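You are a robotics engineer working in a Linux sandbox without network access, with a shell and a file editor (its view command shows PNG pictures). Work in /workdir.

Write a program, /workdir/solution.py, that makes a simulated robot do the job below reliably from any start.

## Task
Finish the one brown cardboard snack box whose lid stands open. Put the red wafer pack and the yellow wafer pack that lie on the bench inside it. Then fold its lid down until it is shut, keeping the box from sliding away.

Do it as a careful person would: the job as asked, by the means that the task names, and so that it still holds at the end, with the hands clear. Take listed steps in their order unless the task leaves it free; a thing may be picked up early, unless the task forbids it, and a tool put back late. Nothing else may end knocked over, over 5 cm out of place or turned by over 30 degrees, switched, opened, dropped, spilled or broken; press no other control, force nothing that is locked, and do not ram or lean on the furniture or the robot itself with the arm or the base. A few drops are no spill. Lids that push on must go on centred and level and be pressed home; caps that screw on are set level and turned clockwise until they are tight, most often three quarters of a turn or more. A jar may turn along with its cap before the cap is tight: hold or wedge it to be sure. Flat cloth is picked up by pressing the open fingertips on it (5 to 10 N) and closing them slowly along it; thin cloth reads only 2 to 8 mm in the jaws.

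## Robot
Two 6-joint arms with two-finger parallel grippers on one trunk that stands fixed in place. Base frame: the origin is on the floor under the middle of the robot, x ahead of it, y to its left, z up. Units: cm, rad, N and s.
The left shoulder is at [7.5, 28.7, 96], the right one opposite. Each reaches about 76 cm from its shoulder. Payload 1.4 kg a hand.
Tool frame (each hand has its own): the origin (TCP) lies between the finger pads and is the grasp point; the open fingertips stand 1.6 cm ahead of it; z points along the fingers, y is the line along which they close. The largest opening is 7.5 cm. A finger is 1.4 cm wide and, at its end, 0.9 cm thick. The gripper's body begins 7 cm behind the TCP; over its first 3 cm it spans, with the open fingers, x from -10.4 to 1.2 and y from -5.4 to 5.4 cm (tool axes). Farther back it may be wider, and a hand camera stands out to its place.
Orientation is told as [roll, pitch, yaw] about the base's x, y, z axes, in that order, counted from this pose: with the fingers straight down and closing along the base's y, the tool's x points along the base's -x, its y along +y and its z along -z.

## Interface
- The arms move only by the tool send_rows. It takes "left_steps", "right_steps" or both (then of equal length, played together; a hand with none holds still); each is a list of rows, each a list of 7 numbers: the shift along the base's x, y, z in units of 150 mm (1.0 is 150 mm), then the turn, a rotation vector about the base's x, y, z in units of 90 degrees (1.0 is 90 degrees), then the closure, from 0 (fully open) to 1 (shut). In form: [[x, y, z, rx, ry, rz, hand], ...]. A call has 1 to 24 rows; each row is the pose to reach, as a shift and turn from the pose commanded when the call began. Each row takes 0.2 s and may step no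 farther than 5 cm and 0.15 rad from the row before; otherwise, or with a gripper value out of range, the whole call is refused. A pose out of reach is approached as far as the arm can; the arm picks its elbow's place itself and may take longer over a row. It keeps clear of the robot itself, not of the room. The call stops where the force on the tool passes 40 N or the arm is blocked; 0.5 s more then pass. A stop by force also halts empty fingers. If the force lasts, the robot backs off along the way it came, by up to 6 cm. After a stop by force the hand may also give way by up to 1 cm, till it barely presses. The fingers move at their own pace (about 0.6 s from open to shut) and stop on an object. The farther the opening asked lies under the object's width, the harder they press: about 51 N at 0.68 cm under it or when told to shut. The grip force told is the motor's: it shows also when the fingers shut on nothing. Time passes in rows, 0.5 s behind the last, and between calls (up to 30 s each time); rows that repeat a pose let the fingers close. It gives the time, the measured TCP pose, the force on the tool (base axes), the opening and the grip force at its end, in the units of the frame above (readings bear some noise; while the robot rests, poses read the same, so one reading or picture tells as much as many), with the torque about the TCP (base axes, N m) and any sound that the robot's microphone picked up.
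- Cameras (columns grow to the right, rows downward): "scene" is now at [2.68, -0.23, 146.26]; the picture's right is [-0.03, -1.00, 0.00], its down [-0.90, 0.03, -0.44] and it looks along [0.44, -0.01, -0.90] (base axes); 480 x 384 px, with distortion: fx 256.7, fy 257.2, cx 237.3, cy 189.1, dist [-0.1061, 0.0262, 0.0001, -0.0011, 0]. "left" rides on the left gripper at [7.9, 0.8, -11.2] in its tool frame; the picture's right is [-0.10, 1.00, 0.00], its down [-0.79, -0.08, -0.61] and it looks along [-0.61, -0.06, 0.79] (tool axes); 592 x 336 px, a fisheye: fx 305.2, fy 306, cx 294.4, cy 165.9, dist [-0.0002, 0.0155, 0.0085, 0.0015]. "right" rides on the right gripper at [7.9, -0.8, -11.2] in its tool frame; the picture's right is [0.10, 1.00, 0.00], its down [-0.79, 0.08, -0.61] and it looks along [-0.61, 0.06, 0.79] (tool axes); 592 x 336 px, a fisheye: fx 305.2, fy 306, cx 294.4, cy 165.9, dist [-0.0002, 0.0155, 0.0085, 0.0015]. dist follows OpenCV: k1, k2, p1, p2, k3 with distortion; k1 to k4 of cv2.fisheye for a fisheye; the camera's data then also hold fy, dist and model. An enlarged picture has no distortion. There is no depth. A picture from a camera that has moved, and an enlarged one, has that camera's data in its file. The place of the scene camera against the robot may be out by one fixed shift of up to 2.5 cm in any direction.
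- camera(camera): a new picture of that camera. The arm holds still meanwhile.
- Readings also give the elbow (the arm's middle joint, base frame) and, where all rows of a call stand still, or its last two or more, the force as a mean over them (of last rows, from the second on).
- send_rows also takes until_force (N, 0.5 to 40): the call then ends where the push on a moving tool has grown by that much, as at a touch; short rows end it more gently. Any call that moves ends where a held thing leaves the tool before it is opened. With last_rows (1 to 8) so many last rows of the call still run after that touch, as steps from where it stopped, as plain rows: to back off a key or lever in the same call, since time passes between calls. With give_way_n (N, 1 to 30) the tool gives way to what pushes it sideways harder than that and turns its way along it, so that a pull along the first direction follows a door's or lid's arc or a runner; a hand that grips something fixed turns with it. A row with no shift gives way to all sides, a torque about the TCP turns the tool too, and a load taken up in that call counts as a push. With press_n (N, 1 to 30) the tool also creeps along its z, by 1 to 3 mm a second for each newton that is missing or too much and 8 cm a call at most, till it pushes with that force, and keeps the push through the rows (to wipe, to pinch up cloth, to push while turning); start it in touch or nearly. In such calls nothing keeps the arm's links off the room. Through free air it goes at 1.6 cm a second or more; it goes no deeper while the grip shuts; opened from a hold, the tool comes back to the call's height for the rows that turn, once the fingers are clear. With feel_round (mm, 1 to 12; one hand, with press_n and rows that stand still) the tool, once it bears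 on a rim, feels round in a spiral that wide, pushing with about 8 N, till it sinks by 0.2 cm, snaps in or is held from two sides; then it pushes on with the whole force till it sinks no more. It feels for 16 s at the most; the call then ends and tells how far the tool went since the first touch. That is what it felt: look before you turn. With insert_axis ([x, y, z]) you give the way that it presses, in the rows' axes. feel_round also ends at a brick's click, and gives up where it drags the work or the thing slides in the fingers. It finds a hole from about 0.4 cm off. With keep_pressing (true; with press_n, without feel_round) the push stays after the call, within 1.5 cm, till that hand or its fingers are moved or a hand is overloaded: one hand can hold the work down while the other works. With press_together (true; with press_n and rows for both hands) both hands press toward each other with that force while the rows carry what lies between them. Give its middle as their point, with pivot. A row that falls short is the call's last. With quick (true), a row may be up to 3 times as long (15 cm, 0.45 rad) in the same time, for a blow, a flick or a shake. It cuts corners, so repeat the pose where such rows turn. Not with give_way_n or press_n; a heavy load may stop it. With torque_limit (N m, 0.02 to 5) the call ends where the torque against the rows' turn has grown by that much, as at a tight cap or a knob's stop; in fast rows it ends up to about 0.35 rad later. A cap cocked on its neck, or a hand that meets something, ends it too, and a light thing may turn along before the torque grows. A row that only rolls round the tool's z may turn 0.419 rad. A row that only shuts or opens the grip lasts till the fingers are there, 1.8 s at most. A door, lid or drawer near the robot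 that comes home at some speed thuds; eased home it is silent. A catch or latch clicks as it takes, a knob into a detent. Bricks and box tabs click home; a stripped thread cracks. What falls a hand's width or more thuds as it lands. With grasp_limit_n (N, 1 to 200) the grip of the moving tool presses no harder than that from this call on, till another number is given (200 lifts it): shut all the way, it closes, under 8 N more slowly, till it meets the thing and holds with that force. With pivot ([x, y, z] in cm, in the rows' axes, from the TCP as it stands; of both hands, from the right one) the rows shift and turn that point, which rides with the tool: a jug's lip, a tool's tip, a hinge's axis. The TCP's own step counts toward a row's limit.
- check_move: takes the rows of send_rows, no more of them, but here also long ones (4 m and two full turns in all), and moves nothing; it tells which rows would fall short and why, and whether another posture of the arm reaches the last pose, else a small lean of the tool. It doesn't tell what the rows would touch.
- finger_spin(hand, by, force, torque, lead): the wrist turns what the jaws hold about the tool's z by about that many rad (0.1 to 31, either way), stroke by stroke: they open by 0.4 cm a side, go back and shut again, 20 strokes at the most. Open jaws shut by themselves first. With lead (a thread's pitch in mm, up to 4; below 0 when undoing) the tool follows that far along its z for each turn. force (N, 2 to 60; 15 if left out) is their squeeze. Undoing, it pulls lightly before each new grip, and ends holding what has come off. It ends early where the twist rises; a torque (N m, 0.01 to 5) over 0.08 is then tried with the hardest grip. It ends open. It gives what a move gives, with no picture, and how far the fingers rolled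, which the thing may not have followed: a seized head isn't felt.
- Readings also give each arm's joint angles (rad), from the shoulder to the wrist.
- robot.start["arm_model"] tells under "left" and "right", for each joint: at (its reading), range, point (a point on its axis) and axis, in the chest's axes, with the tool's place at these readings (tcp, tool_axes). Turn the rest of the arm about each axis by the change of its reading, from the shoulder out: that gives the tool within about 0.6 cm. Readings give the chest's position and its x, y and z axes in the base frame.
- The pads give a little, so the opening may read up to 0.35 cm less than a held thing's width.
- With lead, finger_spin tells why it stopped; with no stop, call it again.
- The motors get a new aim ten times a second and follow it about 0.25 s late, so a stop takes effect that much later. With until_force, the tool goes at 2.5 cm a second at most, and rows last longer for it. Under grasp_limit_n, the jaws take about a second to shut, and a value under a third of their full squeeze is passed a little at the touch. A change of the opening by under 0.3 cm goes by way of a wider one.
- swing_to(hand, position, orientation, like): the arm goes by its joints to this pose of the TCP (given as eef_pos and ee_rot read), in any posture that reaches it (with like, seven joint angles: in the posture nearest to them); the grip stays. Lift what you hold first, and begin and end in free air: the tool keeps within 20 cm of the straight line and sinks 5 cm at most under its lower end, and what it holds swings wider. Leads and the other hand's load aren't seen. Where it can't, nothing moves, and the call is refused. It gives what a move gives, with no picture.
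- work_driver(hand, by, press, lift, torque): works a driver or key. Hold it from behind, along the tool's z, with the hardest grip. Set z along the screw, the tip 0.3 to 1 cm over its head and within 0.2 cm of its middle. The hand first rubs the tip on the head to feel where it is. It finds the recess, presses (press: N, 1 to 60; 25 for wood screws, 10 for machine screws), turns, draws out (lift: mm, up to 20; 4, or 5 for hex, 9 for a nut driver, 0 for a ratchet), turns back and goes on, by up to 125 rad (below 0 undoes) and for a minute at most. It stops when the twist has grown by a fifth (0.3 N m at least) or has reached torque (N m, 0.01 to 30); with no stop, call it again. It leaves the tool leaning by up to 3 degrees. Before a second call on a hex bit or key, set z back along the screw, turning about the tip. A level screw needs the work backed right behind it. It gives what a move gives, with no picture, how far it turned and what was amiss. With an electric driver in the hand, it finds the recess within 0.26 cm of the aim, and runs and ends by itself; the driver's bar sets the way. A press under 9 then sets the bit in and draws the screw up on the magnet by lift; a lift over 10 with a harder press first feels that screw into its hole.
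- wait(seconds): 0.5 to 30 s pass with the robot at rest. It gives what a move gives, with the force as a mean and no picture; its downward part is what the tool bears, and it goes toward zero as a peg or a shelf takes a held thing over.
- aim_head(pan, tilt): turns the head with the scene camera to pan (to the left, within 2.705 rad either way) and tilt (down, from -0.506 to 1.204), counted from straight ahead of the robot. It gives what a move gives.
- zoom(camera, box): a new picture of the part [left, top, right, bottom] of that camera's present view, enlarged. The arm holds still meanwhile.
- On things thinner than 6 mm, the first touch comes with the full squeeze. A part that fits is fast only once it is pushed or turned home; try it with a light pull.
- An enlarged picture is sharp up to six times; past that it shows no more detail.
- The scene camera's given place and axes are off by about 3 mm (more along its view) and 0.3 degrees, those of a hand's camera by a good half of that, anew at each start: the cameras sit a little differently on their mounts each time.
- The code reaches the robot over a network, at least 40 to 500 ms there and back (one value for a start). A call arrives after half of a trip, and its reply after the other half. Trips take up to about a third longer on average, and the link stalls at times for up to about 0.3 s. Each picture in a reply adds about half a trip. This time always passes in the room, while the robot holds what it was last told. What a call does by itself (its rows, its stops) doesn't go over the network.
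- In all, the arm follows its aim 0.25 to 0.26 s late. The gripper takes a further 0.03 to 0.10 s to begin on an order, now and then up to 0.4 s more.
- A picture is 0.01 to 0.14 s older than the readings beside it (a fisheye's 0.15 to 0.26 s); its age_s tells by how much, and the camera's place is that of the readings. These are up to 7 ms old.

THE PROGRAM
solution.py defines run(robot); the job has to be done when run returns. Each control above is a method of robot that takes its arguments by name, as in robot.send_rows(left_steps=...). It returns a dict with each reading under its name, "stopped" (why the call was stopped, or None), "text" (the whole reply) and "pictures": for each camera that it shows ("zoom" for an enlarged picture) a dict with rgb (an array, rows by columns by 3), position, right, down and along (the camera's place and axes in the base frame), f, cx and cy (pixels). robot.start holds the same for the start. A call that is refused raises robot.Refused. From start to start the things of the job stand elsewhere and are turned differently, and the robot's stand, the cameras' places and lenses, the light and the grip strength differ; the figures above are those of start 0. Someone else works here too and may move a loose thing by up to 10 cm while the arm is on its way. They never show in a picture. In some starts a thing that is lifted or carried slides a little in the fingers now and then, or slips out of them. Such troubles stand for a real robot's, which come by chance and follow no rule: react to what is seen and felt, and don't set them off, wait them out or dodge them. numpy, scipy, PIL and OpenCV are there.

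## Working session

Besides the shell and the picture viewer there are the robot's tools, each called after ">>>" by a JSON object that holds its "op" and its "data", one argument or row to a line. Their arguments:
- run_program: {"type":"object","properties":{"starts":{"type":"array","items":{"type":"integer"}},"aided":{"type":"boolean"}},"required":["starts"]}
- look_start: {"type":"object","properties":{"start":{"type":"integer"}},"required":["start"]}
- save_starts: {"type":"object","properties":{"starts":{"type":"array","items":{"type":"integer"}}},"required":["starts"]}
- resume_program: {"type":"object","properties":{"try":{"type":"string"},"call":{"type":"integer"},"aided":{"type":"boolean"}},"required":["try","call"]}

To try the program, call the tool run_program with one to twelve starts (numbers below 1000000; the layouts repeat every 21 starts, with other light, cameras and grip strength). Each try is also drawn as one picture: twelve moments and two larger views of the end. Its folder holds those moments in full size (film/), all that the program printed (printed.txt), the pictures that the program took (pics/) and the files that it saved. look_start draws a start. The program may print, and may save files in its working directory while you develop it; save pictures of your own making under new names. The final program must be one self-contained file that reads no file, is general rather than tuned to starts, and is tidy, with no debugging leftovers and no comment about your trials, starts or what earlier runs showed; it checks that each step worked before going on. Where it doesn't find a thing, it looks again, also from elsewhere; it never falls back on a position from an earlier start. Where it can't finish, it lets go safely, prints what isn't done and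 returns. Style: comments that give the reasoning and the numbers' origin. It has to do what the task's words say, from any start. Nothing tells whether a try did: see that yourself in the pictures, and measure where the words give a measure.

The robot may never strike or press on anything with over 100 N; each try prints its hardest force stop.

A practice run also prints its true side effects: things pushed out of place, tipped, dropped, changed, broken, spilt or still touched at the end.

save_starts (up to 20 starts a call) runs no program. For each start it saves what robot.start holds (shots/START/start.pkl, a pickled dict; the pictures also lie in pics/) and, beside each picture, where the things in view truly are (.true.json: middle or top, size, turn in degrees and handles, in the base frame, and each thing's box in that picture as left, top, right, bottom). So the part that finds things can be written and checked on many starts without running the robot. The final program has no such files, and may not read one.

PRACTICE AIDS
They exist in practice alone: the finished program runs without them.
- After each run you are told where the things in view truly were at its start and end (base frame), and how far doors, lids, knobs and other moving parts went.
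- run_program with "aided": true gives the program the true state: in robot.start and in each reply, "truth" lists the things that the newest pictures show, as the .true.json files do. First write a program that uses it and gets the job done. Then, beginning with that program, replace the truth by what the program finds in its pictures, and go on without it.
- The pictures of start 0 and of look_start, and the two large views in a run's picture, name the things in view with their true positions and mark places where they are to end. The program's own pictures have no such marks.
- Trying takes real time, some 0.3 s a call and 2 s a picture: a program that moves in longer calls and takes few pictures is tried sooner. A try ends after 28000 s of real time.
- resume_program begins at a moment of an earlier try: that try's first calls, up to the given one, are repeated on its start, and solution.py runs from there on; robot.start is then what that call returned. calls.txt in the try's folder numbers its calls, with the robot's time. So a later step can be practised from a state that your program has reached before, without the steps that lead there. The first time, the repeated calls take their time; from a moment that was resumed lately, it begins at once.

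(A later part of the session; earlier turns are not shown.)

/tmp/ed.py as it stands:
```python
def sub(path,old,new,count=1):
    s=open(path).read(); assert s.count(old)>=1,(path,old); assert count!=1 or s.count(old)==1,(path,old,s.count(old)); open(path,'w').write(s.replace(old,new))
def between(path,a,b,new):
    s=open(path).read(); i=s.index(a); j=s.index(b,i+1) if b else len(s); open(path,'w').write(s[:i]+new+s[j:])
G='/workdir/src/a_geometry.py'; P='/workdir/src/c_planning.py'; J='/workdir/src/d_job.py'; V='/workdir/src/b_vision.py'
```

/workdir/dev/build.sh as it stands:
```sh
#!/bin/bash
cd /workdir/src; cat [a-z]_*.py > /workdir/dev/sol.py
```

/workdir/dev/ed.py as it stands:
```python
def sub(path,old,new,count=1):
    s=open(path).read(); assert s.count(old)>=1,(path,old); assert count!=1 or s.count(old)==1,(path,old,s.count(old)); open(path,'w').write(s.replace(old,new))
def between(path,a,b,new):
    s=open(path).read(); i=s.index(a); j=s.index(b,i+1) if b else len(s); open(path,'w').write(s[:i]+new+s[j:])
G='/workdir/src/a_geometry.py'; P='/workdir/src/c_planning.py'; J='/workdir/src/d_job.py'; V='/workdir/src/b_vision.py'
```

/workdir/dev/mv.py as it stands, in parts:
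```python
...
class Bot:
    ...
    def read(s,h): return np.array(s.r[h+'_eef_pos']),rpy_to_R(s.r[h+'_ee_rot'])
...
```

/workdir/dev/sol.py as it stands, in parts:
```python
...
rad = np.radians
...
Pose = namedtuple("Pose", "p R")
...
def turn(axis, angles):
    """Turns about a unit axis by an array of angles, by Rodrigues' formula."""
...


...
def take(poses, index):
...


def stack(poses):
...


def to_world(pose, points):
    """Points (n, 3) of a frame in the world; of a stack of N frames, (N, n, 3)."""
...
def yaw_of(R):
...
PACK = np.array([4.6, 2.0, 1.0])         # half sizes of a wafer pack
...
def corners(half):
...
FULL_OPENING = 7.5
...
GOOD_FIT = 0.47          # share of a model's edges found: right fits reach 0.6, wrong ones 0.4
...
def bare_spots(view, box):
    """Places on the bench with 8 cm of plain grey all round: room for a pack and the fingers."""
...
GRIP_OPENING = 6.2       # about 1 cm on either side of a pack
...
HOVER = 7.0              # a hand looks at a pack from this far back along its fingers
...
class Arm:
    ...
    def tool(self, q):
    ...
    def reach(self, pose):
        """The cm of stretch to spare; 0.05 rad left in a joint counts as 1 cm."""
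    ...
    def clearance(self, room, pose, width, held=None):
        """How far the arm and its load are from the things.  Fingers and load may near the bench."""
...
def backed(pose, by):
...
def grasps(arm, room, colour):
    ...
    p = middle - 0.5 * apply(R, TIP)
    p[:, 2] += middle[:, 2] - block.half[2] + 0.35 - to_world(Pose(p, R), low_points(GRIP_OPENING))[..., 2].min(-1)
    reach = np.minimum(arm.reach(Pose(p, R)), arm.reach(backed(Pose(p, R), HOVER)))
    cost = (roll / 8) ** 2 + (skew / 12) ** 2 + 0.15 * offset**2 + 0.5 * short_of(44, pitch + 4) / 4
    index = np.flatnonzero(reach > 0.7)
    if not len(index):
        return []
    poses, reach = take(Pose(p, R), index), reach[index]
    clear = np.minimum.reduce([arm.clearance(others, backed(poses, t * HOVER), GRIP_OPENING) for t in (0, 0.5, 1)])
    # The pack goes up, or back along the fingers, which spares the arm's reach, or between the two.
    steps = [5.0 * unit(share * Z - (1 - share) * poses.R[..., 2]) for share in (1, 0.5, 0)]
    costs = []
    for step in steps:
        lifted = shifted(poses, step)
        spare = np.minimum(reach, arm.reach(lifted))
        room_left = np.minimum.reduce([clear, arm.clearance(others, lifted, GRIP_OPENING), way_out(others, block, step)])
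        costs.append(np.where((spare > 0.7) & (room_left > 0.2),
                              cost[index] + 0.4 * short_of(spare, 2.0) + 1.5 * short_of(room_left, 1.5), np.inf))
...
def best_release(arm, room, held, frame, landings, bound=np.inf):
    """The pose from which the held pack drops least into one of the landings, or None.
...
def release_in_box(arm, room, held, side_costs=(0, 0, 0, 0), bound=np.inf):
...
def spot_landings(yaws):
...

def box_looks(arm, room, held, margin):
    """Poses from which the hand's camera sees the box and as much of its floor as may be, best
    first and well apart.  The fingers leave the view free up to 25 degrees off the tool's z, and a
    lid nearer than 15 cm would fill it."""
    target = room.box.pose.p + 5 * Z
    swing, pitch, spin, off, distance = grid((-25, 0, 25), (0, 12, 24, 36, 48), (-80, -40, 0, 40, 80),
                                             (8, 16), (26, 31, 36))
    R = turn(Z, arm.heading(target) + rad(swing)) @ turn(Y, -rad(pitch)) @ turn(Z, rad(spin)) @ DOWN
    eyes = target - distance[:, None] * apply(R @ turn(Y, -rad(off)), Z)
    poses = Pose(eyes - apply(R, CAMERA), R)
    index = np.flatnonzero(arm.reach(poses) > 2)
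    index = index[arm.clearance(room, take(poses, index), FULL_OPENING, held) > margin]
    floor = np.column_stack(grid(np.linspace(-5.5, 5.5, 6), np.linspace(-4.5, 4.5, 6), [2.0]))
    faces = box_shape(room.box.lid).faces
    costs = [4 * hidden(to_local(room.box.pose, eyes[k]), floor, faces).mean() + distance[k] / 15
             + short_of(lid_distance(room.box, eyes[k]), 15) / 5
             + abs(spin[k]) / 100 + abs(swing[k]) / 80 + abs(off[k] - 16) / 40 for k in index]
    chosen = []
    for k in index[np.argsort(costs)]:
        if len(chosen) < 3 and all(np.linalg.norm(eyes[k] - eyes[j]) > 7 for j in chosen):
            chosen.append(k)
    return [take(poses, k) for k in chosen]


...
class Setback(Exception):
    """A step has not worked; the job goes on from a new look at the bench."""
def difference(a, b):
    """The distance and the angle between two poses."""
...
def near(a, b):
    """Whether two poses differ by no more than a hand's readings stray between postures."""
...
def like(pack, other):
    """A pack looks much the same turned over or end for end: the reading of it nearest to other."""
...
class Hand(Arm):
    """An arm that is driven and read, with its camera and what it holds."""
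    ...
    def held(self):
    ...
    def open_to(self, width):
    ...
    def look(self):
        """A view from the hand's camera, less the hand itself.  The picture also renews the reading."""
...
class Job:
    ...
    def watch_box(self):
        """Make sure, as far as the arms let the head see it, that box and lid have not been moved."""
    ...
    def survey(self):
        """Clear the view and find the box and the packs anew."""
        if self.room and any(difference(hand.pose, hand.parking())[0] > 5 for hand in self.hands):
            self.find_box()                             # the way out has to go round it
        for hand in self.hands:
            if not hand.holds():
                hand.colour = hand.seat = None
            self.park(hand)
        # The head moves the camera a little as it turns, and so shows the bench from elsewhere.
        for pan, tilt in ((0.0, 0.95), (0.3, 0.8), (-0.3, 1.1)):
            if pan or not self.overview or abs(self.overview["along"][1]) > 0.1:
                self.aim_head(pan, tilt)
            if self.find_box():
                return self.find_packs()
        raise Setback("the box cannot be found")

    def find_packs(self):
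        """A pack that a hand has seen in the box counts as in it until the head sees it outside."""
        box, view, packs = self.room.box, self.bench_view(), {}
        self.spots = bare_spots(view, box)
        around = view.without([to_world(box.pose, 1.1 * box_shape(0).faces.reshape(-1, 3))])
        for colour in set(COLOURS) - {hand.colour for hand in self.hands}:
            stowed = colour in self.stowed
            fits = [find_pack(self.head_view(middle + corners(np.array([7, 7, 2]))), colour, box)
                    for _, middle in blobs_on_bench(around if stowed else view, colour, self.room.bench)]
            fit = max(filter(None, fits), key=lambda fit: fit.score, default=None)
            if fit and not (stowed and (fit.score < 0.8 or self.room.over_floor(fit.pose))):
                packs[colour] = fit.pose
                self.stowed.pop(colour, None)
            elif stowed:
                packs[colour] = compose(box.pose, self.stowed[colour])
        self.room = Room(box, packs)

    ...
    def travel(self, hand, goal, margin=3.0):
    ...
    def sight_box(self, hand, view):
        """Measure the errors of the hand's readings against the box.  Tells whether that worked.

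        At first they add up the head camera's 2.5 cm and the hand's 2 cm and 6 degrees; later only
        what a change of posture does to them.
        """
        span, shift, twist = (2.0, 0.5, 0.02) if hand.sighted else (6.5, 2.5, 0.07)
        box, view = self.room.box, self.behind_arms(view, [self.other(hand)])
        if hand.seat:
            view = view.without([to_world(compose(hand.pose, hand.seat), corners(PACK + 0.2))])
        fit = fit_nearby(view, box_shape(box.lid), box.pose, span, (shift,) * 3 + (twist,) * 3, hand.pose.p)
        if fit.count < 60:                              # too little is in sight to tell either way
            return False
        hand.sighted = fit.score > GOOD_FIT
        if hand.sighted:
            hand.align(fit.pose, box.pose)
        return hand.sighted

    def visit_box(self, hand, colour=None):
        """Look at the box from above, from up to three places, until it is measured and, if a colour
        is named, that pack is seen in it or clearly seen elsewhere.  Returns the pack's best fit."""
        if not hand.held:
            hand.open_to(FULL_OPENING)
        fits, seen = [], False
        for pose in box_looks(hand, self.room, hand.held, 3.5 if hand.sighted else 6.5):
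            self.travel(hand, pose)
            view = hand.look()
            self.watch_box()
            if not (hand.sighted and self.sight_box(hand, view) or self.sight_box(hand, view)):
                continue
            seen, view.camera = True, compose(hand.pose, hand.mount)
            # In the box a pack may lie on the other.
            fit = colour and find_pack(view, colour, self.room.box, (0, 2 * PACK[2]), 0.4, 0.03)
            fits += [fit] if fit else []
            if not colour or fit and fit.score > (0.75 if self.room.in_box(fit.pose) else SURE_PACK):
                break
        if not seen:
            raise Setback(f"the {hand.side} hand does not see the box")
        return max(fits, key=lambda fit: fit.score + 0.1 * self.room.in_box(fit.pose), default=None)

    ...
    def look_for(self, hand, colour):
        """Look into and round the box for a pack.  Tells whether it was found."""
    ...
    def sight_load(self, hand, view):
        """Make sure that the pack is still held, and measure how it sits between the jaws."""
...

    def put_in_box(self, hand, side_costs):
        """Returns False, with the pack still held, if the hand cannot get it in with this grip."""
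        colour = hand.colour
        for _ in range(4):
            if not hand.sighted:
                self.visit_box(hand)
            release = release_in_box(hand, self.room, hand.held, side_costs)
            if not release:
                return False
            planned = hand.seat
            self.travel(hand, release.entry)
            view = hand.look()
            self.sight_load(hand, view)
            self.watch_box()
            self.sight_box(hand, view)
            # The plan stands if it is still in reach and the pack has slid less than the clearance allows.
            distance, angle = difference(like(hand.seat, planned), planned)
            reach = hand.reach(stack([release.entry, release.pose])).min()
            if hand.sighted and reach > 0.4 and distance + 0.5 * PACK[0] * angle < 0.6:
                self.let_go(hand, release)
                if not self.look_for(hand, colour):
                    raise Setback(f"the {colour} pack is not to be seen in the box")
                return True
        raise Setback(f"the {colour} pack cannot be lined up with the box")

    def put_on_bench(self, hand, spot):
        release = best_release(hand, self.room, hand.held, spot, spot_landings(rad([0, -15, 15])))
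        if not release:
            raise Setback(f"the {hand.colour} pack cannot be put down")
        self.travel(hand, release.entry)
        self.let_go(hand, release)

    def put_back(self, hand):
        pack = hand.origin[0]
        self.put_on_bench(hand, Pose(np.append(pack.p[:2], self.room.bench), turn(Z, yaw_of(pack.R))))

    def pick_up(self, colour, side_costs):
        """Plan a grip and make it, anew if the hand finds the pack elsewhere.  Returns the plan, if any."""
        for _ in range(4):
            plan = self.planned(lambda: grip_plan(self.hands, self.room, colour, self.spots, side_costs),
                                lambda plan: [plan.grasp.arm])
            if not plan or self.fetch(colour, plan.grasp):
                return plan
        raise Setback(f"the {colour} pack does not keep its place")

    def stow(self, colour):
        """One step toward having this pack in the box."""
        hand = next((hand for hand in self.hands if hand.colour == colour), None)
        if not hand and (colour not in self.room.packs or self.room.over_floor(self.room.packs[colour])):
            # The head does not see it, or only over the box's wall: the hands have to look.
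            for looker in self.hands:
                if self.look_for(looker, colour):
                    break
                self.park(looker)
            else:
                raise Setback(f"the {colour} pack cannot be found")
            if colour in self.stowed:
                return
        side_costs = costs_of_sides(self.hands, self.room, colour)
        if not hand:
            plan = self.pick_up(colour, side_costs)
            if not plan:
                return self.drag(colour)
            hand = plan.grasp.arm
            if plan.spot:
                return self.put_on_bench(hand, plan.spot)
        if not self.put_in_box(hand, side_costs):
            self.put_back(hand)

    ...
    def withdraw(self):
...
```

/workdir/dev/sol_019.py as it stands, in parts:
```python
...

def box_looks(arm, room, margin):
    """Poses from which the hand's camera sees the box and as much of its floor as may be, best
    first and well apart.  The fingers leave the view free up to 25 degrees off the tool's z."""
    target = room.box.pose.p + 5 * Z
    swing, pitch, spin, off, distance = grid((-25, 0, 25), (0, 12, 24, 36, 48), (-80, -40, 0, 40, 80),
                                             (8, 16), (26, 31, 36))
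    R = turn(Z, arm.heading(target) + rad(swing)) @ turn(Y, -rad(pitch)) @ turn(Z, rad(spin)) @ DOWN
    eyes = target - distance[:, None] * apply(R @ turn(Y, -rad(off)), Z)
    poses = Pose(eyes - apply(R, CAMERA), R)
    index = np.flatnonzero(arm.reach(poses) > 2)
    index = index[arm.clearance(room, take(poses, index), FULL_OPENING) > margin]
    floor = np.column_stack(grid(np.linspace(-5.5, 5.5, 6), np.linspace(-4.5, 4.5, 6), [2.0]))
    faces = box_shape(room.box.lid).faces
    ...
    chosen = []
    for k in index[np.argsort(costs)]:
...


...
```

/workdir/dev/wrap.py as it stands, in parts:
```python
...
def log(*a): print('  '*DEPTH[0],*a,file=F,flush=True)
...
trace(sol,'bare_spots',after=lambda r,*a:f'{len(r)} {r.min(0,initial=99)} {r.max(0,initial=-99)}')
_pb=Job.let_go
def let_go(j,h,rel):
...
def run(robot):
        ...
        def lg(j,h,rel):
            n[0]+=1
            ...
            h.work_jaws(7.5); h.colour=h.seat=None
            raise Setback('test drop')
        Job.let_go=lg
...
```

```bash
cd /workdir; python3 dev/sm.py 026; grep -H -A1 SCENARIO runs/026*/log.txt | grep SCEN; cat dev/scenarios.json; echo; sed -n '/SCENARIO/,$p' runs/026_start56/log.txt | cut -c1-220 | head -60
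```

```text
026_start42 Frr arby:v037=0.45 STOP !the right arm was stopped (stopped in row 22 (right hand): the held thing left the tool; the commanded pose is now the measured one) Fly !test drop C1.2r9 C1.2r9 C2.6r3 C2.5r3 t445.5
026_start45 Frr RELAY R0.3 Frr pack:v054=0.81 R3.3 Fly R3.7 C1.1l8 thud t369.8
026_start48 Frr !test drop pack:v049=0 pack:v053=0 Fly R7.6 C1.3l8 thud t286.6
026_start50 Frr !test drop Frr R4.4 pack:v068=0 Fly R6.1 C1.0l8 thud t375.8
026_start53 Frr R4.1 Fly !test drop Fly R8.5 pack:v131=0.73 Fry R8.5 C1.1l8 thud t513.6
026_start56 Frr Frr thud !test drop Frr !the box is not where it was arby:v064=0.1 arby:v067=0.13 arby:v071=0.11 arby:v075=0.16 !the box cannot be found arby:v077=0.18 arby:v081=0.13 arby:v085=0.1 arby:v089=0.18 !the box cannot be found arby:v091=0.18 arby:v095=0.12 arby:v099=0.09 arby:v103=0.17 !the box cannot be found arby:v105=0.15 arby:v109=0.12 arby:v113=0.12 arby:v117=0.18 !the box cannot be found arby:v119=0.15 arby:v123=0.11 arby:v127=0.09 arby:v131=0.2 !the box cannot be found arby:v133=0.18 arby:v137=0.12 arby:v141=0.11 arby:v145=0.19 !the box cannot be found arby:v147=0.2 arby:v151=0.11 arby:v155=0.08 arby:v159=0.18 !the box cannot be found arby:v161=0.16 arby:v165=0.13 arby:v169=0.1 arby:v173=0.18 !the box cannot be found arby:v175=0.18 arby:v179=0.12 arby:v183=0.08 arby:v187=0.2 !the box cannot be found RELAY R9.0 t335.2
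runs/026_start42/log.txt:     SCENARIO {'drop': [0, -5.3]}
runs/026_start48/log.txt:     SCENARIO {'drop': [6.0, 0]}
runs/026_start50/log.txt:     SCENARIO {'drop': [0, -9]}
runs/026_start53/log.txt:     SCENARIO {'drop': [-4.0, -1], 'nth': 2}
runs/026_start56/log.txt:     SCENARIO {'drop': [-9.5, 1]}
[]
     SCENARIO {'drop': [-9.5, 1]}
     - travel right P([48.   7.  83.2] z[ 0.37  0.33 -0.87] y-158) -> None err [-0.03 -0.11  0.78] 0.1 lead [0.  0.  0.4] w3.89 [0.3s]
     drop at [-9.41  0.92 11.07] length along [-0. -1. -0.]
        T pack [49.3, 7.9, 72.0] -154.0 0 box [52.5, -0.5, 71.1] -65.0 pack [62.4, 16.0, 72.0] 84.0 0 lid 119.6 
        !! None ["right joints allow a turn about the tool's z of: [1.745, -2.443]", 'heard: thud'] [-2.8, -3.5, 1.0]
     - work_jaws right 7.50 -> None 7.51 [0.0s]
   ! put_in_box test drop
 ! stow test drop
 > survey 
   - fit_nearby v039 -> Fit(0.85 n35 P([50.9 -0.5 71.9] z[ 0. -0.  1.] y-63))  [0.3s]
   - measure_box Box(P([51.4 -1.6 71.9] z[0. 0. 1.] y-64) lid 117.9) -> None  [0.4s]
   - search_box v040 2.06 71.93 -> None  [0.0s]
   - search_box v040 2.05 71.93 -> None  [0.0s]
   - search_box v040 1.57 71.93 -> None  [0.1s]
   - travel right P([ 21.4 -46.8 100.6] z[-0.04  0.02 -1.  ] y-179) 4.00 -> None err [0.2  0.01 0.35] 0.2 lead [0.  0.  0.4] w7.51 [0.2s]
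   - fit_nearby v043 -> Fit(0.60 n429 P([51.4 -1.5 71.9] z[0.01 0.   1.  ] y-65))  [0.3s]
   - measure_box Box(P([51.4 -1.6 71.9] z[0. 0. 1.] y-64) lid 117.9) -> Box(P([51.4 -1.5 71.9] z[0. 0. 1.] y-65) lid 120.0)  [1.9s]
   > find_packs 
     - bare_spots v044 Box(P([51.4 -1.5 71.9] z[0. 0. 1.] y-65) lid 120.0) ->  106 [ 52.   -54.    71.93] [ 77.   -21.5   71.93] [0.0s]
     - find_pack v045 red -> Fit(1.07 n177 P([48.2  6.9 72.8] z[0. 0. 1.] y-154))  [0.2s]
     - find_pack v046 yellow -> Fit(0.99 n177 P([61.2 15.  72.9] z[-0. -0.  1.] y84))  [0.2s]
 > stow red
   - costs_of_sides red -> [2.24 2.29 0.   0.  ]  [1.5s]
   - direct_plan red [2.24 2.29 0.   0.  ] -> Plan(3.5 right G(1.7 P([47.8  6.7 73.8] z[ 0.53  0.26 -0.81] y-154) roll 0 [-1.38 -0.69  4.76]) None)  [1.3s]
   - relay_plan red [2.24 2.29 0.   0.  ] 3.46 -> None  [1.2s]
   > fetch red right G(1.7 P([47.8  6.7 73.8] z[ 0.53  0.26 -0.81] y-154) roll 0 [-1.38 -0.69  4.76])
     - travel right P([44.1  4.9 79.5] z[ 0.53  0.26 -0.81] y-154) -> None err [ 0.07 -0.09  0.8 ] 0.4 lead [0.  0.  0.4] w6.19 [0.5s]
     - find_pack v050 red -> Fit(1.10 n141 P([48.4  7.2 72.9] z[-0.01 -0.01  1.  ] y-154))  [0.3s]
     - settle right P([46.4  6.2 76.4] z[ 0.53  0.26 -0.81] y-154) -> None err [-0.13 -0.07 -0.09] 0.2 lead [ 0.23 -0.08 -0.45] w6.19 [0.1s]
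     - find_pack v054 red -> Fit(1.00 n141 P([48.4  7.  72.9] z[0.02 0.01 1.  ] y-154))  [0.1s]
     - settle right P([48.   6.8 73.9] z[ 0.53  0.26 -0.81] y-154) -> None err [0.08 0.08 0.08] 0.8 lead [ 0.23 -0.08 -0.45] w6.19 [0.0s]
     - find_pack v056 red -> Fit(1.02 n138 P([48.4  7.  73.1] z[-0.02  0.01  1.  ] y-154))  [0.1s]
     - settle right P([48.   6.8 74.1] z[ 0.53  0.25 -0.81] y-154) -> None err [ 0.07  0.01 -0.11] 0.3 lead [ 0.23 -0.08 -0.45] w6.19 [0.0s]
        T pack [49.4, 8.0, 72.0] -155.0 0 box [52.5, -0.3, 71.2] -65.0 pack [62.4, 16.0, 72.0] 84.0 0 lid 119.8 
     - work_jaws right -> None 4.04 [0.0s]
        T pack [47.9, 6.7, 75.2] -155.0 2 box [51.0, -1.7, 74.4] -65.0 pack [62.4, 16.0, 72.0] 84.0 0 lid 119.8 
     - find_held v060 red P([ 0.4 -0.   0.9] z[-0.6   0.01 -0.8 ] y0) -> Fit(1.08 n99 P([0.4 0.1 0.9] z[-0.58  0.01 -0.81] y1))  [0.2s]
     - sight_load right v060 -> None P([0.4 0.1 0.9] z[-0.58  0.01 -0.81] y1) w4.04 [0.2s]
   < fetch  -> True  [2.6s]
   > put_in_box right [2.24 2.29 0.   0.  ]
     - travel right P([50.5 -0.  83.2] z[ 0.47  0.37 -0.8 ] y-160) -> None err [-0.58 -0.21  0.35] 1.1 lead [0.  0.  0.4] w4.04 [0.4s]
        T pack [51.0, 1.2, 81.6] -155.0 8 box [54.0, -6.9, 79.6] -65.0 pack [62.4, 16.0, 72.0] 84.0 0 lid 119.8 
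     - find_held v062 red P([0.4 0.1 0.9] z[-0.58  0.01 -0.81] y1) -> Fit(1.07 n98 P([0.4 0.1 0.9] z[-0.58  0.02 -0.81] y2))  [0.0s]
     - sight_load right v062 -> None P([0.4 0.1 0.9] z[-0.58  0.02 -0.81] y2) w4.04 [0.1s]
        T pack [51.0, 1.2, 81.7] -155.0 8 box [54.0, -6.9, 79.6] -65.0 pack [62.4, 16.0, 72.0] 84.0 0 lid 119.9 
     ! watch_box the box is not where it was
   ! put_in_box the box is not where it was
 ! stow the box is not where it was
 > survey 
   - fit_nearby v064 -> Fit(0.10 n189 P([49.3 -0.1 71.9] z[0. 0. 1.] y-63))  [0.3s]
   - measure_box Box(P([51.4 -1.5 71.9] z[0. 0. 1.] y-65) lid 120.0) -> None  [1.1s]
      T pack [51.0, 1.2, 81.7] -155.0 8 box [54.1, -6.9, 79.6] -65.0 pack [62.4, 16.0, 72.0] 84.0 0 lid 119.9 
   - search_box v065 2.09 71.93 -> None  [0.1s]
   - search_box v065 2.05 71.93 -> None  [0.0s]
   - search_box v065 1.57 71.93 -> None  [0.0s]
   - travel right P([46.6  6.1 90.8] z[ 0.53  0.25 -0.81] y-154) 4.00 -> None err [-0.17 -0.19  0.49] 0.6 lead [0.  0.  0.4] w4.04 [0.2s]
      T pack [47.7, 7.1, 89.3] -155.0 1 box [50.8, -1.2, 88.4] -65.0 pack [62.4, 16.0, 72.0] 84.0 0 lid 119.9 
   - fit_nearby v067 -> Fit(0.13 n96 P([48.3  0.3 71.9] z[-0.  0.  1.] y-65))  [0.2s]
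   - measure_box Box(P([51.4 -1.5 71.9] z[0. 0. 1.] y-65) lid 120.0) -> None  [0.3s]
   - search_box v068 2.09 71.93 -> None  [0.0s]
```

```bash
cd /workdir; grep -n -E "T pack|SCEN|drop at|release|!!|> (stow|fetch|let_go|fold)|find_pack" runs/026_start42/log.txt | cut -c1-210
```

```text
2:      T pack [56.5, -34.4, 72.0] 17.0 0 box [47.5, -5.5, 71.1] 147.0 pack [45.5, 26.8, 72.0] -109.0 0 lid 117.4 
6:   > find_packs 
8:     - find_pack v008 yellow -> Fit(0.97 n177 P([46.5 27.5 72.8] z[-0.01  0.02  1.  ] y-110))  [0.6s]
9:     - find_pack v009 red -> Fit(1.03 n177 P([ 57.2 -34.1  72.9] z[0.   0.01 1.  ] y17))  [0.7s]
10: > stow red
20:   > fetch red right G(0.0 P([ 57.  -34.2  74. ] z[ 0.33  0.1  -0.94] y-163) roll 0 [0. 0. 5.])
22:     - find_pack v015 red -> Fit(0.96 n141 P([ 57.5 -34.3  72.5] z[-0.01  0.01  1.  ] y17))  [0.1s]
24:     - find_pack v019 red -> Fit(0.99 n141 P([ 57.4 -33.9  72.6] z[-0.    0.02  1.  ] y17))  [0.1s]
26:     - find_pack v021 red -> Fit(1.02 n141 P([ 57.4 -34.   72.8] z[0.01 0.02 1.  ] y17))  [0.1s]
29:        T pack [55.5, -34.3, 75.8] 17.0 2 box [47.5, -5.5, 71.1] 147.0 pack [45.5, 26.8, 72.0] -109.0 0 lid 117.4 
35:        T pack [48.7, -3.7, 82.4] -34.0 20 box [47.5, -5.5, 71.1] 147.0 pack [45.5, 26.8, 72.0] -109.0 0 lid 117.4 
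41:          T pack [45.3, -8.2, 98.8] -8.0 10 box [47.5, -5.5, 71.1] 147.0 pack [45.5, 26.8, 72.0] -109.0 0 lid 117.4 
45:        T pack [46.5, -7.6, 81.5] -33.0 15 box [47.5, -5.5, 71.1] 147.0 pack [45.5, 26.8, 72.0] -109.0 0 lid 117.4 
50:          T pack [45.5, -4.6, 72.1] 20.0 0 box [47.7, -5.5, 71.1] 146.0 pack [45.5, 26.8, 72.0] -109.0 0 lid 122.2 
51:          !! stopped in row 22 (right hand): the held thing left the tool; the commanded pose is now the measured one ["right joints allow a turn about the tool's z of: [2.094, -2.094]", 'stopped in row 22 (
62:   > find_packs 
64:     - find_pack v044 yellow -> Fit(0.98 n177 P([46.5 27.5 72.8] z[-0.01  0.02  1.  ] y-110))  [0.6s]
65:     - find_pack v045 red -> Fit(0.87 n92 P([46.2 -4.2 73. ] z[-0.02  0.02  1.  ] y20))  [3.9s]
66: > stow red
72:       - find_pack v047 red -> Fit(1.06 n138 P([46.3 -4.2 72.9] z[-0.01  0.    1.  ] y20))  [0.6s]
81:   > find_packs 
83:     - find_pack v053 yellow -> Fit(0.97 n177 P([46.5 27.5 72.8] z[-0.01  0.02  1.  ] y-110))  [0.5s]
84: > stow yellow
88:   > fetch yellow left G(0.0 P([46.4 27.2 73.9] z[ 0.12  0.32 -0.94] y-110) roll 0 [0. 0. 5.])
90:     - find_pack v057 yellow -> Fit(1.10 n141 P([46.2 27.9 72.7] z[-0.02 -0.03  1.  ] y-110))  [0.2s]
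92:     - find_pack v061 yellow -> Fit(1.10 n141 P([46.1 28.1 72.7] z[-0.02 -0.03  1.  ] y-109))  [0.1s]
94:     - find_pack v063 yellow -> Fit(1.01 n141 P([46.  27.9 72.8] z[0.01 0.01 1.  ] y-109))  [0.1s]
96:        T pack [45.5, -4.6, 72.1] 20.0 0 box [47.7, -5.5, 71.1] 146.0 pack [45.6, 26.7, 72.0] -110.0 0 lid 122.2 
98:        T pack [45.5, -4.6, 72.1] 20.0 0 box [47.7, -5.5, 71.1] 146.0 pack [44.9, 26.8, 76.0] -110.0 1 lid 122.2 
104:        T pack [45.5, -4.6, 72.1] 20.0 0 box [47.7, -5.5, 71.1] 146.0 pack [47.6, -5.1, 81.7] 166.0 1 lid 122.2 
107:        T pack [45.5, -4.6, 72.1] 20.0 0 box [47.7, -5.5, 71.1] 146.0 pack [47.6, -5.1, 81.7] 166.0 0 lid 122.2 
110:     SCENARIO {'drop': [0, -5.3]}
112:     drop at [ 0.55 -5.21  9.66] length along [0.94 0.35 0.02]
113:        T pack [45.5, -4.6, 72.1] 20.0 0 box [47.7, -5.5, 71.1] 146.0 pack [50.8, -2.8, 74.8] 146.0 69 lid 122.0 
123:   > find_packs 
125:     - find_pack v078 yellow -> Fit(0.89 n147 P([51.9 -2.3 75.4] z[-0.41 -0.82  0.4 ] y145))  [4.5s]
126: > stow yellow
132:       - find_pack v080 yellow -> Fit(0.90 n103 P([49.3 -0.3 78.8] z[-0.45 -0.85  0.26] y-102))  [6.5s]
136:       - find_pack v083 yellow -> Fit(0.91 n174 P([51.7 -2.4 75.7] z[-0.41 -0.82  0.4 ] y146))  [10.7s]
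140:       - find_pack v086 yellow -> Fit(0.92 n140 P([51.6 -2.7 75.1] z[-0.42 -0.83  0.36] y147))  [8.3s]
149:   > find_packs 
151: > fold_lid 
173:      T pack [45.7, -4.4, 72.1] 19.0 0 box [48.0, -5.3, 71.1] 146.0 pack [51.4, -2.5, 74.7] 146.0 75 lid 2.3 
182:   > find_packs 
184: > fold_lid 
193:      T pack [45.9, -4.3, 72.1] 19.0 0 box [48.1, -5.2, 71.1] 146.0 pack [51.6, -2.4, 74.7] 146.0 77 lid 1.7 
199:   > find_packs 
201: > fold_lid 
210:      T pack [45.9, -4.3, 72.1] 19.0 0 box [48.2, -5.2, 71.1] 146.0 pack [51.7, -2.4, 74.8] 146.0 78 lid 1.3 
216:   > find_packs 
```

```bash
cd /workdir; sed -n 33,60p runs/026_start42/log.txt | cut -c1-260; grep -n -E "^(2[5-9]|3[0-9]|4[0-2]) " runs/026_start42/moves.txt | cut -c1-120; grep -n -E "T pack|SCEN|drop at|!!" runs/026_start48/log.txt runs/026_start50/log.txt runs/026_start53/log.txt | grep -A3 SCEN | cut -c1-200; cat runs/026_start42/printed.txt
```

```text
   > put_in_box right [1.06 0.   0.06 0.7 ]
     - travel right P([48.8 -3.2 84.1] z[ 0.57 -0.06 -0.82] y140) -> None err [0.27 0.15 0.97] 0.7 lead [0.  0.  0.4] w3.92 [2.8s]
        T pack [48.7, -3.7, 82.4] -34.0 20 box [47.5, -5.5, 71.1] 147.0 pack [45.5, 26.8, 72.0] -109.0 0 lid 117.4 
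     - find_held v031 red P([0.2 0.1 0.9] z[-0.36  0.01 -0.93] y180) -> Fit(0.95 n113 P([0.6 0.1 1.8] z[-0.32  0.01 -0.95] y-180))  [0.4s]
     - sight_load right v031 -> None P([0.6 0.1 1.8] z[-0.32  0.01 -0.95] y-180) w3.92 [0.4s]
     - fit_nearby v031 -> Fit(0.47 n203 P([48.3 -4.6 72.1] z[ 0. -0.  1.] y146))  [0.6s]
     > visit_box right
       - travel right P([ 46.7  -8.1 101.4] z[ 0.18  0.11 -0.98] y170) -> None err [-0.09 -0.01  0.59] 0.6 lead [0.  0.  0.4] w3.92 [0.2s]
          T pack [45.3, -8.2, 98.8] -8.0 10 box [47.5, -5.5, 71.1] 147.0 pack [45.5, 26.8, 72.0] -109.0 0 lid 117.4 
       - fit_nearby v034 -> Fit(0.64 n301 P([48.5 -5.  72. ] z[-0. -0.  1.] y146))  [4.4s]
       - align right P([48.5 -5.  72. ] z[-0. -0.  1.] y146) P([48.3 -5.1 72. ] z[0. 0. 1.] y146) -> None shift [2.74 0.67 0.63] slack [5.42 1.34 2.3 ] [0.0s]
     - travel right P([47.5 -6.1 84.4] z[ 0.12 -0.38 -0.92] y152) -> None err [-0.03 -0.21  0.47] 0.6 lead [0.  0.  0.4] w3.92 [0.2s]
        T pack [46.5, -7.6, 81.5] -33.0 15 box [47.5, -5.5, 71.1] 147.0 pack [45.5, 26.8, 72.0] -109.0 0 lid 117.4 
     - find_held v037 red P([0.6 0.1 1.8] z[-0.32  0.01 -0.95] y-180) -> Fit(1.02 n117 P([0.8 0.1 2.1] z[-0.29  0.02 -0.96] y-180))  [0.1s]
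     - sight_load right v037 -> None P([0.8 0.1 2.1] z[-0.29  0.02 -0.96] y-180) w3.92 [0.1s]
     - fit_nearby v037 -> Fit(0.45 n230 P([48.1 -4.6 71.9] z[0.   0.01 1.  ] y147))  [0.6s]
     > visit_box right
          T pack [45.5, -4.6, 72.1] 20.0 0 box [47.7, -5.5, 71.1] 146.0 pack [45.5, 26.8, 72.0] -109.0 0 lid 122.2 
          !! stopped in row 22 (right hand): the held thing left the tool; the commanded pose is now the measured one ["right joints allow a turn about the tool's z of: [2.094, -2.094]", 'stopped in row 22 (right hand): the held thing left the tool; the comman
       ! travel the right arm was stopped (stopped in row 22 (right hand): the held thing left the tool; the commanded pose is now the measured one)
     ! visit_box the right arm was stopped (stopped in row 22 (right hand): the held thing left the tool; the commanded pose is now the measured one)
   ! put_in_box the right arm was stopped (stopped in row 22 (right hand): the held thing left the tool; the commanded pose is now the measured one)
 ! stow the right arm was stopped (stopped in row 22 (right hand): the held thing left the tool; the commanded pose is now the measured one)
 > survey 
   - fit_nearby v040 -> Fit(0.54 n260 P([48.4 -5.1 72. ] z[0.01 0.   1.  ] y146))  [0.5s]
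   - measure_box Box(P([48.3 -5.1 72. ] z[0. 0. 1.] y146) lid 117.4) -> Box(P([48.4 -5.1 72. ] z[0. 0. 1.] y146) lid 123.0)  [1.4s]
   - travel right P([ 23.7 -44.1 101.1] z[-0.09  0.04 -1.  ] y178) 4.00 -> None err [ 0.21 -0.12  0.82] 0.6 lead [0.  0.  0.4] w0.01 [0.2s]
   - fit_nearby v042 -> Fit(0.72 n372 P([48.4 -5.1 72. ] z[0.   0.01 1.  ] y146))  [0.6s]
12:25 right 6 [0. 0. 0. 0. 0. 0. 1.] [ 56.69 -34.59  73.62] [-0.1   0.96  0.    1.43  0.33  1.42 -0.42] [-0.1   0.96  1.
13:26 right 7 [-0.    0.    0.33  0.   -0.   -0.    1.  ] [ 55.67 -34.51  77.5 ] [-0.1   0.87  0.    1.43  0.46  1.42 -0
14:28 right 24 [-0.4   2.12  0.65  0.31 -0.06 -0.33  1.  ] [50.5  -2.56 88.57] [0.51 0.54 0.   1.67 0.22 1.63 0.78] [0.5
15:29 right 6 [-0.2   0.01 -0.24 -0.05  0.02 -0.2   1.  ] [47.52 -2.23 85.39] [0.64 0.55 0.   1.74 0.27 1.94 1.11] [0.64
16:32 right 15 [-0.11 -0.34  1.11 -0.04  0.23  0.3   1.  ] [ 45.51  -7.55 101.64] [0.45 0.64 0.   0.83 1.36 1.54 0.58] [
17:35 right 14 [ 0.05  0.15 -1.18 -0.25  0.02 -0.29  1.  ] [46.35 -5.57 83.85] [0.59 1.03 0.   0.84 1.3  1.94 1.11] [0.5
18:38 right 24 [-0.15  0.1   1.07  0.03  0.04  0.96  1.  ] [44.59 -3.72 96.88] [ 0.62  0.71  0.    0.89  1.24  1.64 -0.0
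19:40 right 18 [-1.44 -2.82  0.23 -0.02  0.19 -0.41  1.  ] [ 23.22 -46.11 100.83] [-0.64 -0.01  0.    1.72  1.42  1.58 -
runs/026_start48/log.txt:40:     SCENARIO {'drop': [6.0, 0]}
runs/026_start48/log.txt:42:     drop at [ 3.5  -0.14 10.26] length along [-0.01  0.98  0.21]
runs/026_start48/log.txt:43:        T pack [55.8, -5.6, 72.1] 119.0 0 box [53.1, -7.1, 71.1] 27.0 pack [59.5, 21.7, 72.0] -66.0 0 lid 117.9 
runs/026_start48/log.txt:101:        T pack [55.8, -5.6, 72.1] 119.0 0 box [53.1, -7.1, 71.1] 27.0 pack [59.6, 21.7, 72.0] -66.0 0 lid 117.9 
--
runs/026_start50/log.txt:40:     SCENARIO {'drop': [0, -9]}
runs/026_start50/log.txt:42:     drop at [-0.38 -9.12 10.02] length along [-0.  1. -0.]
runs/026_start50/log.txt:43:        T pack [47.4, -10.0, 75.0] 68.0 46 box [51.1, -1.0, 71.1] -16.0 pack [52.1, 26.2, 72.0] -69.0 0 lid 118.0 
runs/026_start50/log.txt:68:        T pack [47.6, -10.0, 75.0] 71.0 45 box [51.1, -1.0, 71.1] -16.0 pack [52.1, 26.2, 72.0] -69.0 0 lid 118.3 
--
runs/026_start53/log.txt:96:     SCENARIO {'drop': [-4.0, -1], 'nth': 2}
runs/026_start53/log.txt:98:     drop at [-4.46 -0.98  9.57] length along [-0.94  0.33  0.03]
runs/026_start53/log.txt:99:        T pack [62.7, -0.4, 72.1] 82.0 0 box [59.9, 0.6, 71.1] -8.0 pack [55.6, -0.8, 75.5] 162.0 58 lid 117.8 
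runs/026_start53/log.txt:142:        T pack [62.7, -0.4, 72.1] 82.0 0 box [59.9, 0.5, 71.1] -8.0 pack [55.9, -1.2, 75.5] 155.0 54 lid 118.0 
Looking again: the right arm was stopped (stopped in row 22 (right hand): the held thing left the tool; the commanded pose is now the measured one).
Looking again: test drop.
Both packs are in the box and its lid is shut.
```

View /workdir/runs/026_start42/film.png

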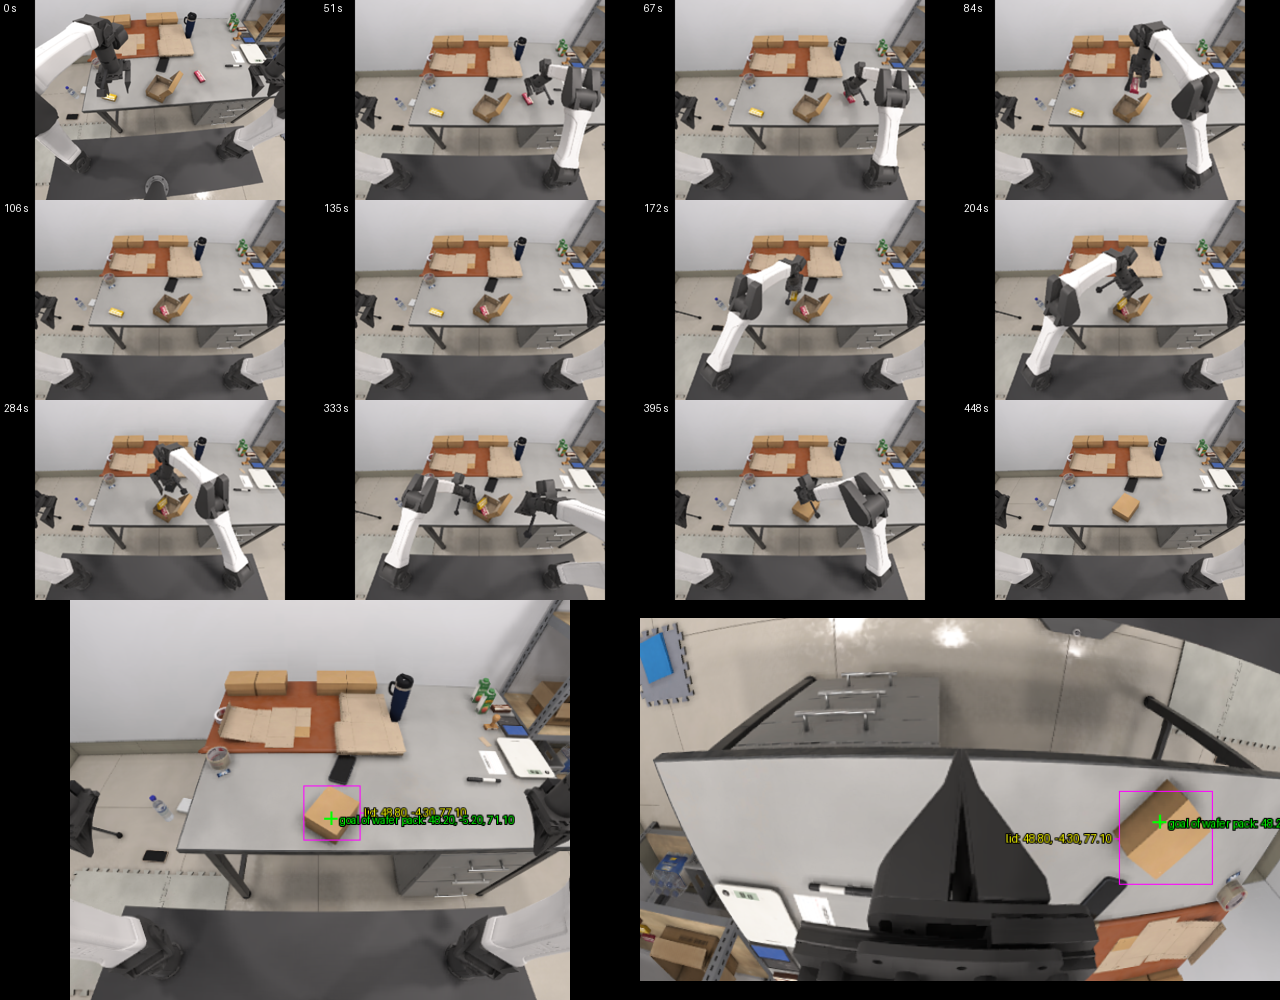

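```bash
cd /workdir; python3 - <<'E'
import re,glob,numpy as np
S=[];H=[]
for f in sorted(glob.glob('runs/01[89]_*/log.txt')+glob.glob('runs/02[3-9]_*/log.txt')):
    L=open(f).read().split('\n'); box=None; ctx=''
    for i,l in enumerate(L):
        m=re.search(r'measure_box.*-> Box\(P\(\[([^\]]*)\].*y(-?\d+)\) lid',l)
        if m: box=np.array(m[1].split(),float); yaw=float(m[2])
        m=re.search(r'> (\w+)',l)
        if m and '->' not in l: ctx=m[1]
        m=re.search(r'- fit_nearby (v\d+) -> Fit\(([\d.]+) n(\d+) P\(\[([^\]]*)\].*\[([\d.]+)s\]',l)
        if m and 'measure_box' not in L[i+1] and float(m[5])<2.5:
            S.append((float(m[2]),int(m[3]),round(float(np.linalg.norm(np.array(m[4].split(),float)-box)),2),ctx,f[5:16],m[1]))
        m=re.search(r'find_held (v\d+) \w+ P\(\[([^\]]*)\].*-> Fit\(([\d.]+) n\d+ P\(\[([^\]]*)\]',l)
        if m:
            d=np.array(m[4].split(),float)-np.array(m[2].split(),float)
            if np.linalg.norm(d)>0.45: H.append((f[5:16],m[1],ctx,m[2],m[4],m[3]))
for c in set(s[3] for s in S):
    A=np.array([s[:3] for s in S if s[3]==c]); print(c,len(A),'score',np.percentile(A[:,0],[0,5,25,50,100]).round(2),'dist',np.percentile(A[:,2],[50,75,95,100]).round(2))
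for s in sorted(S)[:22]: print(s)
for h in H: print(h)
E
```

```text
approach 78 score [0.   0.   0.56 0.6  0.84] dist [0.52 0.66 2.81 2.82]
visit_box 111 score [0.   0.17 0.56 0.61 0.78] dist [ 0.5   1.6   8.87 10.82]
put_in_box 68 score [0.27 0.48 0.56 0.6  0.75] dist [0.32 0.47 0.76 2.05]
(0.0, 0, 0.1, 'visit_box', '019_start21', 'v122')
(0.0, 0, 2.77, 'approach', '019_start21', 'v445')
(0.0, 0, 2.78, 'approach', '019_start21', 'v412')
(0.0, 0, 2.79, 'approach', '019_start21', 'v380')
(0.0, 0, 2.8, 'approach', '019_start21', 'v349')
(0.0, 0, 2.81, 'approach', '019_start21', 'v317')
(0.0, 0, 2.81, 'approach', '019_start21', 'v478')
(0.0, 0, 2.82, 'approach', '019_start21', 'v251')
(0.0, 0, 2.82, 'approach', '019_start21', 'v284')
(0.0, 0, 2.82, 'approach', '019_start21', 'v513')
(0.0, 12, 2.79, 'approach', '019_start25', 'v132')
(0.12, 60, 8.87, 'visit_box', '019_start21', 'v142')
(0.12, 60, 8.87, 'visit_box', '019_start21', 'v142')
(0.13, 82, 9.69, 'visit_box', '019_start21', 'v145')
(0.13, 82, 9.69, 'visit_box', '019_start21', 'v145')
(0.14, 137, 10.82, 'visit_box', '019_start21', 'v122')
(0.2, 98, 10.4, 'visit_box', '019_start21', 'v129')
(0.2, 98, 10.4, 'visit_box', '019_start21', 'v129')
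(0.27, 179, 2.05, 'put_in_box', '019_start21', 'v052')
(0.33, 334, 2.79, 'visit_box', '018_start18', 'v012')
(0.33, 334, 2.79, 'visit_box', '018_start18', 'v012')
(0.42, 275, 6.29, 'visit_box', '019_start21', 'v012')
('018_start10', 'v030', 'visit_box', '-1.7  0.   3.4', '-2.2  0.1  3.6', '1.09')
('018_start10', 'v066', 'fetch', '0.1 0.  0.8', '1.  0.  2.1', '0.93')
('019_start23', 'v035', 'fetch', ' 0.4 -0.   1. ', '0.9 0.  1.5', '0.84')
('019_start28', 'v036', 'fetch', ' 0.3 -0.   1.5', ' 0.  -0.1  1.9', '0.99')
('019_start28', 'v060', 'fetch', '0.1 0.  0.9', ' 0.4 -0.1  1.3', '1.08')
('024_start32', 'v025', 'fetch', '0.3 0.  1. ', '0.6 0.1 1.4', '0.98')
('024_start40', 'v038', 'fetch', '2.6 0.  0.1', ' 2.4  0.4 -0.1', '0.89')
('026_start42', 'v031', 'put_in_box', '0.2 0.1 0.9', '0.6 0.1 1.8', '0.95')
('026_start45', 'v062', 'put_in_box', '0.3 0.2 1. ', '1.3 0.2 2.5', '1.04')
('026_start48', 'v030', 'put_in_box', ' 0.3 -0.2  0.9', ' 0.4 -0.2  1.4', '1.10')
('026_start50', 'v091', 'put_in_box', '0.3 0.  1.1', ' 0.7 -0.2  1.2', '0.96')
('026_start53', 'v106', 'fetch', '0.4 0.  4.3', '-3.2 -0.   6.4', '1.07')
('026_start53', 'v150', 'fetch', '-0.8 -0.   4.4', '-2.3  0.   4.9', '0.99')
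```

```bash
cd /workdir/dev; python3 - <<'E'
from ed import *
sub(J,'''        hand.sighted = fit.score > GOOD_FIT
''','''        # From close by the card's thickness blurs the fit; one that bears out the last may be poorer.
        hand.sighted = fit.score > GOOD_FIT - 0.08 * (hand.sighted and near(fit.pose, box.pose))
''')
sub(J,'''        if not hand.held:
            hand.open_to(FULL_OPENING)
        fits, seen = [], False
        for pose in box_looks(hand, self.room, hand.held, 3.5 if hand.sighted else 6.5):''','''        hand.open_to(FULL_OPENING)
        fits, seen = [], False
        for pose in box_looks(hand, self.room, 3.5 if hand.sighted else 6.5):''')
sub(P,'def box_looks(arm, room, held, margin):','def box_looks(arm, room, margin):')
sub(P,'take(poses, index), FULL_OPENING, held) > margin]','take(poses, index), FULL_OPENING) > margin]')
between(J,'    def put_in_box(self','    def pick_up(','''    def put_in_box(self, hand, side_costs):
        """Returns False, with the pack still held, if the hand cannot line it up with the box."""
        colour = hand.colour
        for _ in range(4):
            release, planned = release_in_box(hand, self.room, hand.held, side_costs), hand.seat
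            if not release:
                break
            self.travel(hand, release.entry)
            view = hand.look()
            self.sight_load(hand, view)
            self.watch_box()
            self.sight_box(hand, view)
            if not hand.sighted:                        # a better view is too high up to take a load to
                break
            # The plan stands if it is still in reach and the pack has slid less than the clearance allows.
            distance, angle = difference(like(hand.seat, planned), planned)
            if distance + 0.5 * PACK[0] * angle < 0.6 and hand.reach(stack([release.entry, release.pose])).min() > 0.4:
                self.let_go(hand, release)
                if not self.look_for(hand, colour):
                    raise Setback(f"the {colour} pack is not to be seen in the box")
                return True
        return False

    def put_on_bench(self, hand, spot=None):
        """Lay the pack on the spot, else where it came from, else on the nearest bare place that serves."""
        pack = hand.origin[0]
        places = sorted(self.spots, key=lambda place: np.linalg.norm(place - pack.p))[:60:3]
        frames = [Pose(np.append(place[:2], self.room.bench), turn(Z, yaw_of(pack.R))) for place in [pack.p] + places]
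        for frame in filter(None, [spot] + frames):
            release = best_release(hand, self.room, hand.held, frame, spot_landings(rad([0, -15, 15])), 5.0)
            if release:
                self.travel(hand, release.entry)
                return self.let_go(hand, release)
        raise Setback(f"the {hand.colour} pack cannot be put down")

''')
sub(J,'self.put_back(hand)','self.put_on_bench(hand)',2)
sub(J,'''        self.spots = bare_spots(view, box)
''','''        if not any(hand.held for hand in self.hands):   # an arm with a load hides much of the bench
            self.spots = bare_spots(view, box)
''')
sub(J,'''                return self.find_packs()
        raise Setback("the box cannot be found")''','''                return self.find_packs()
        self.withdraw()                                 # an arm with a load may be hiding it
        raise Setback("the box cannot be found")''')
sub(P,'''    clear = np.minimum.reduce([arm.clearance(others, backed(poses, t * HOVER), GRIP_OPENING) for t in (0, 0.5, 1)])
''','''    # The way down must be free, and so must the jaws' way as they shut, lest they take a wall along.
    clear = np.minimum.reduce([arm.clearance(others, backed(poses, t * HOVER), GRIP_OPENING) for t in (0, 0.5, 1)]
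                              + [arm.clearance(others, poses, width) for width in np.arange(2 * block.half[1], 6, 1.1)])
''')
s=open('wrap.py').read()
s=s.replace("""            raise Setback('test drop')""","""            if sc.get('stop'): j.robot.wait(seconds=1); raise ValueError('test over')
            raise Setback('test drop')""")
s=s.replace("""_pb=Job.let_go""","""_sw=Hand.sweep
def sweep(h,corners):
    if h.held:
        q=np.concatenate([np.linspace(a,b,8) for a,b in zip(corners,corners[1:])]); p=to_world(h.tool(q),h.held.pose.p)[:,0]
        log('carry: highest',round(p[:,2].max()-72,1),'length',round(np.linalg.norm(np.diff(p,axis=0),axis=1).sum()),'least x',round(p[:,0].min()))
    return _sw(h,corners)
Hand.sweep=sweep
_pb=Job.let_go""")
open('wrap.py','w').write(s)
E
bash build.sh; python3 -c "import wrap"; echo '[{"drop":[0,-14],"up":3,"stop":1},{"drop":[0,-14],"up":6,"stop":1},{"drop":[0,-14],"up":10,"stop":1},{"drop":[0,-14],"up":0,"stop":1}]' > scenarios.json
```

```text
(no output)
```

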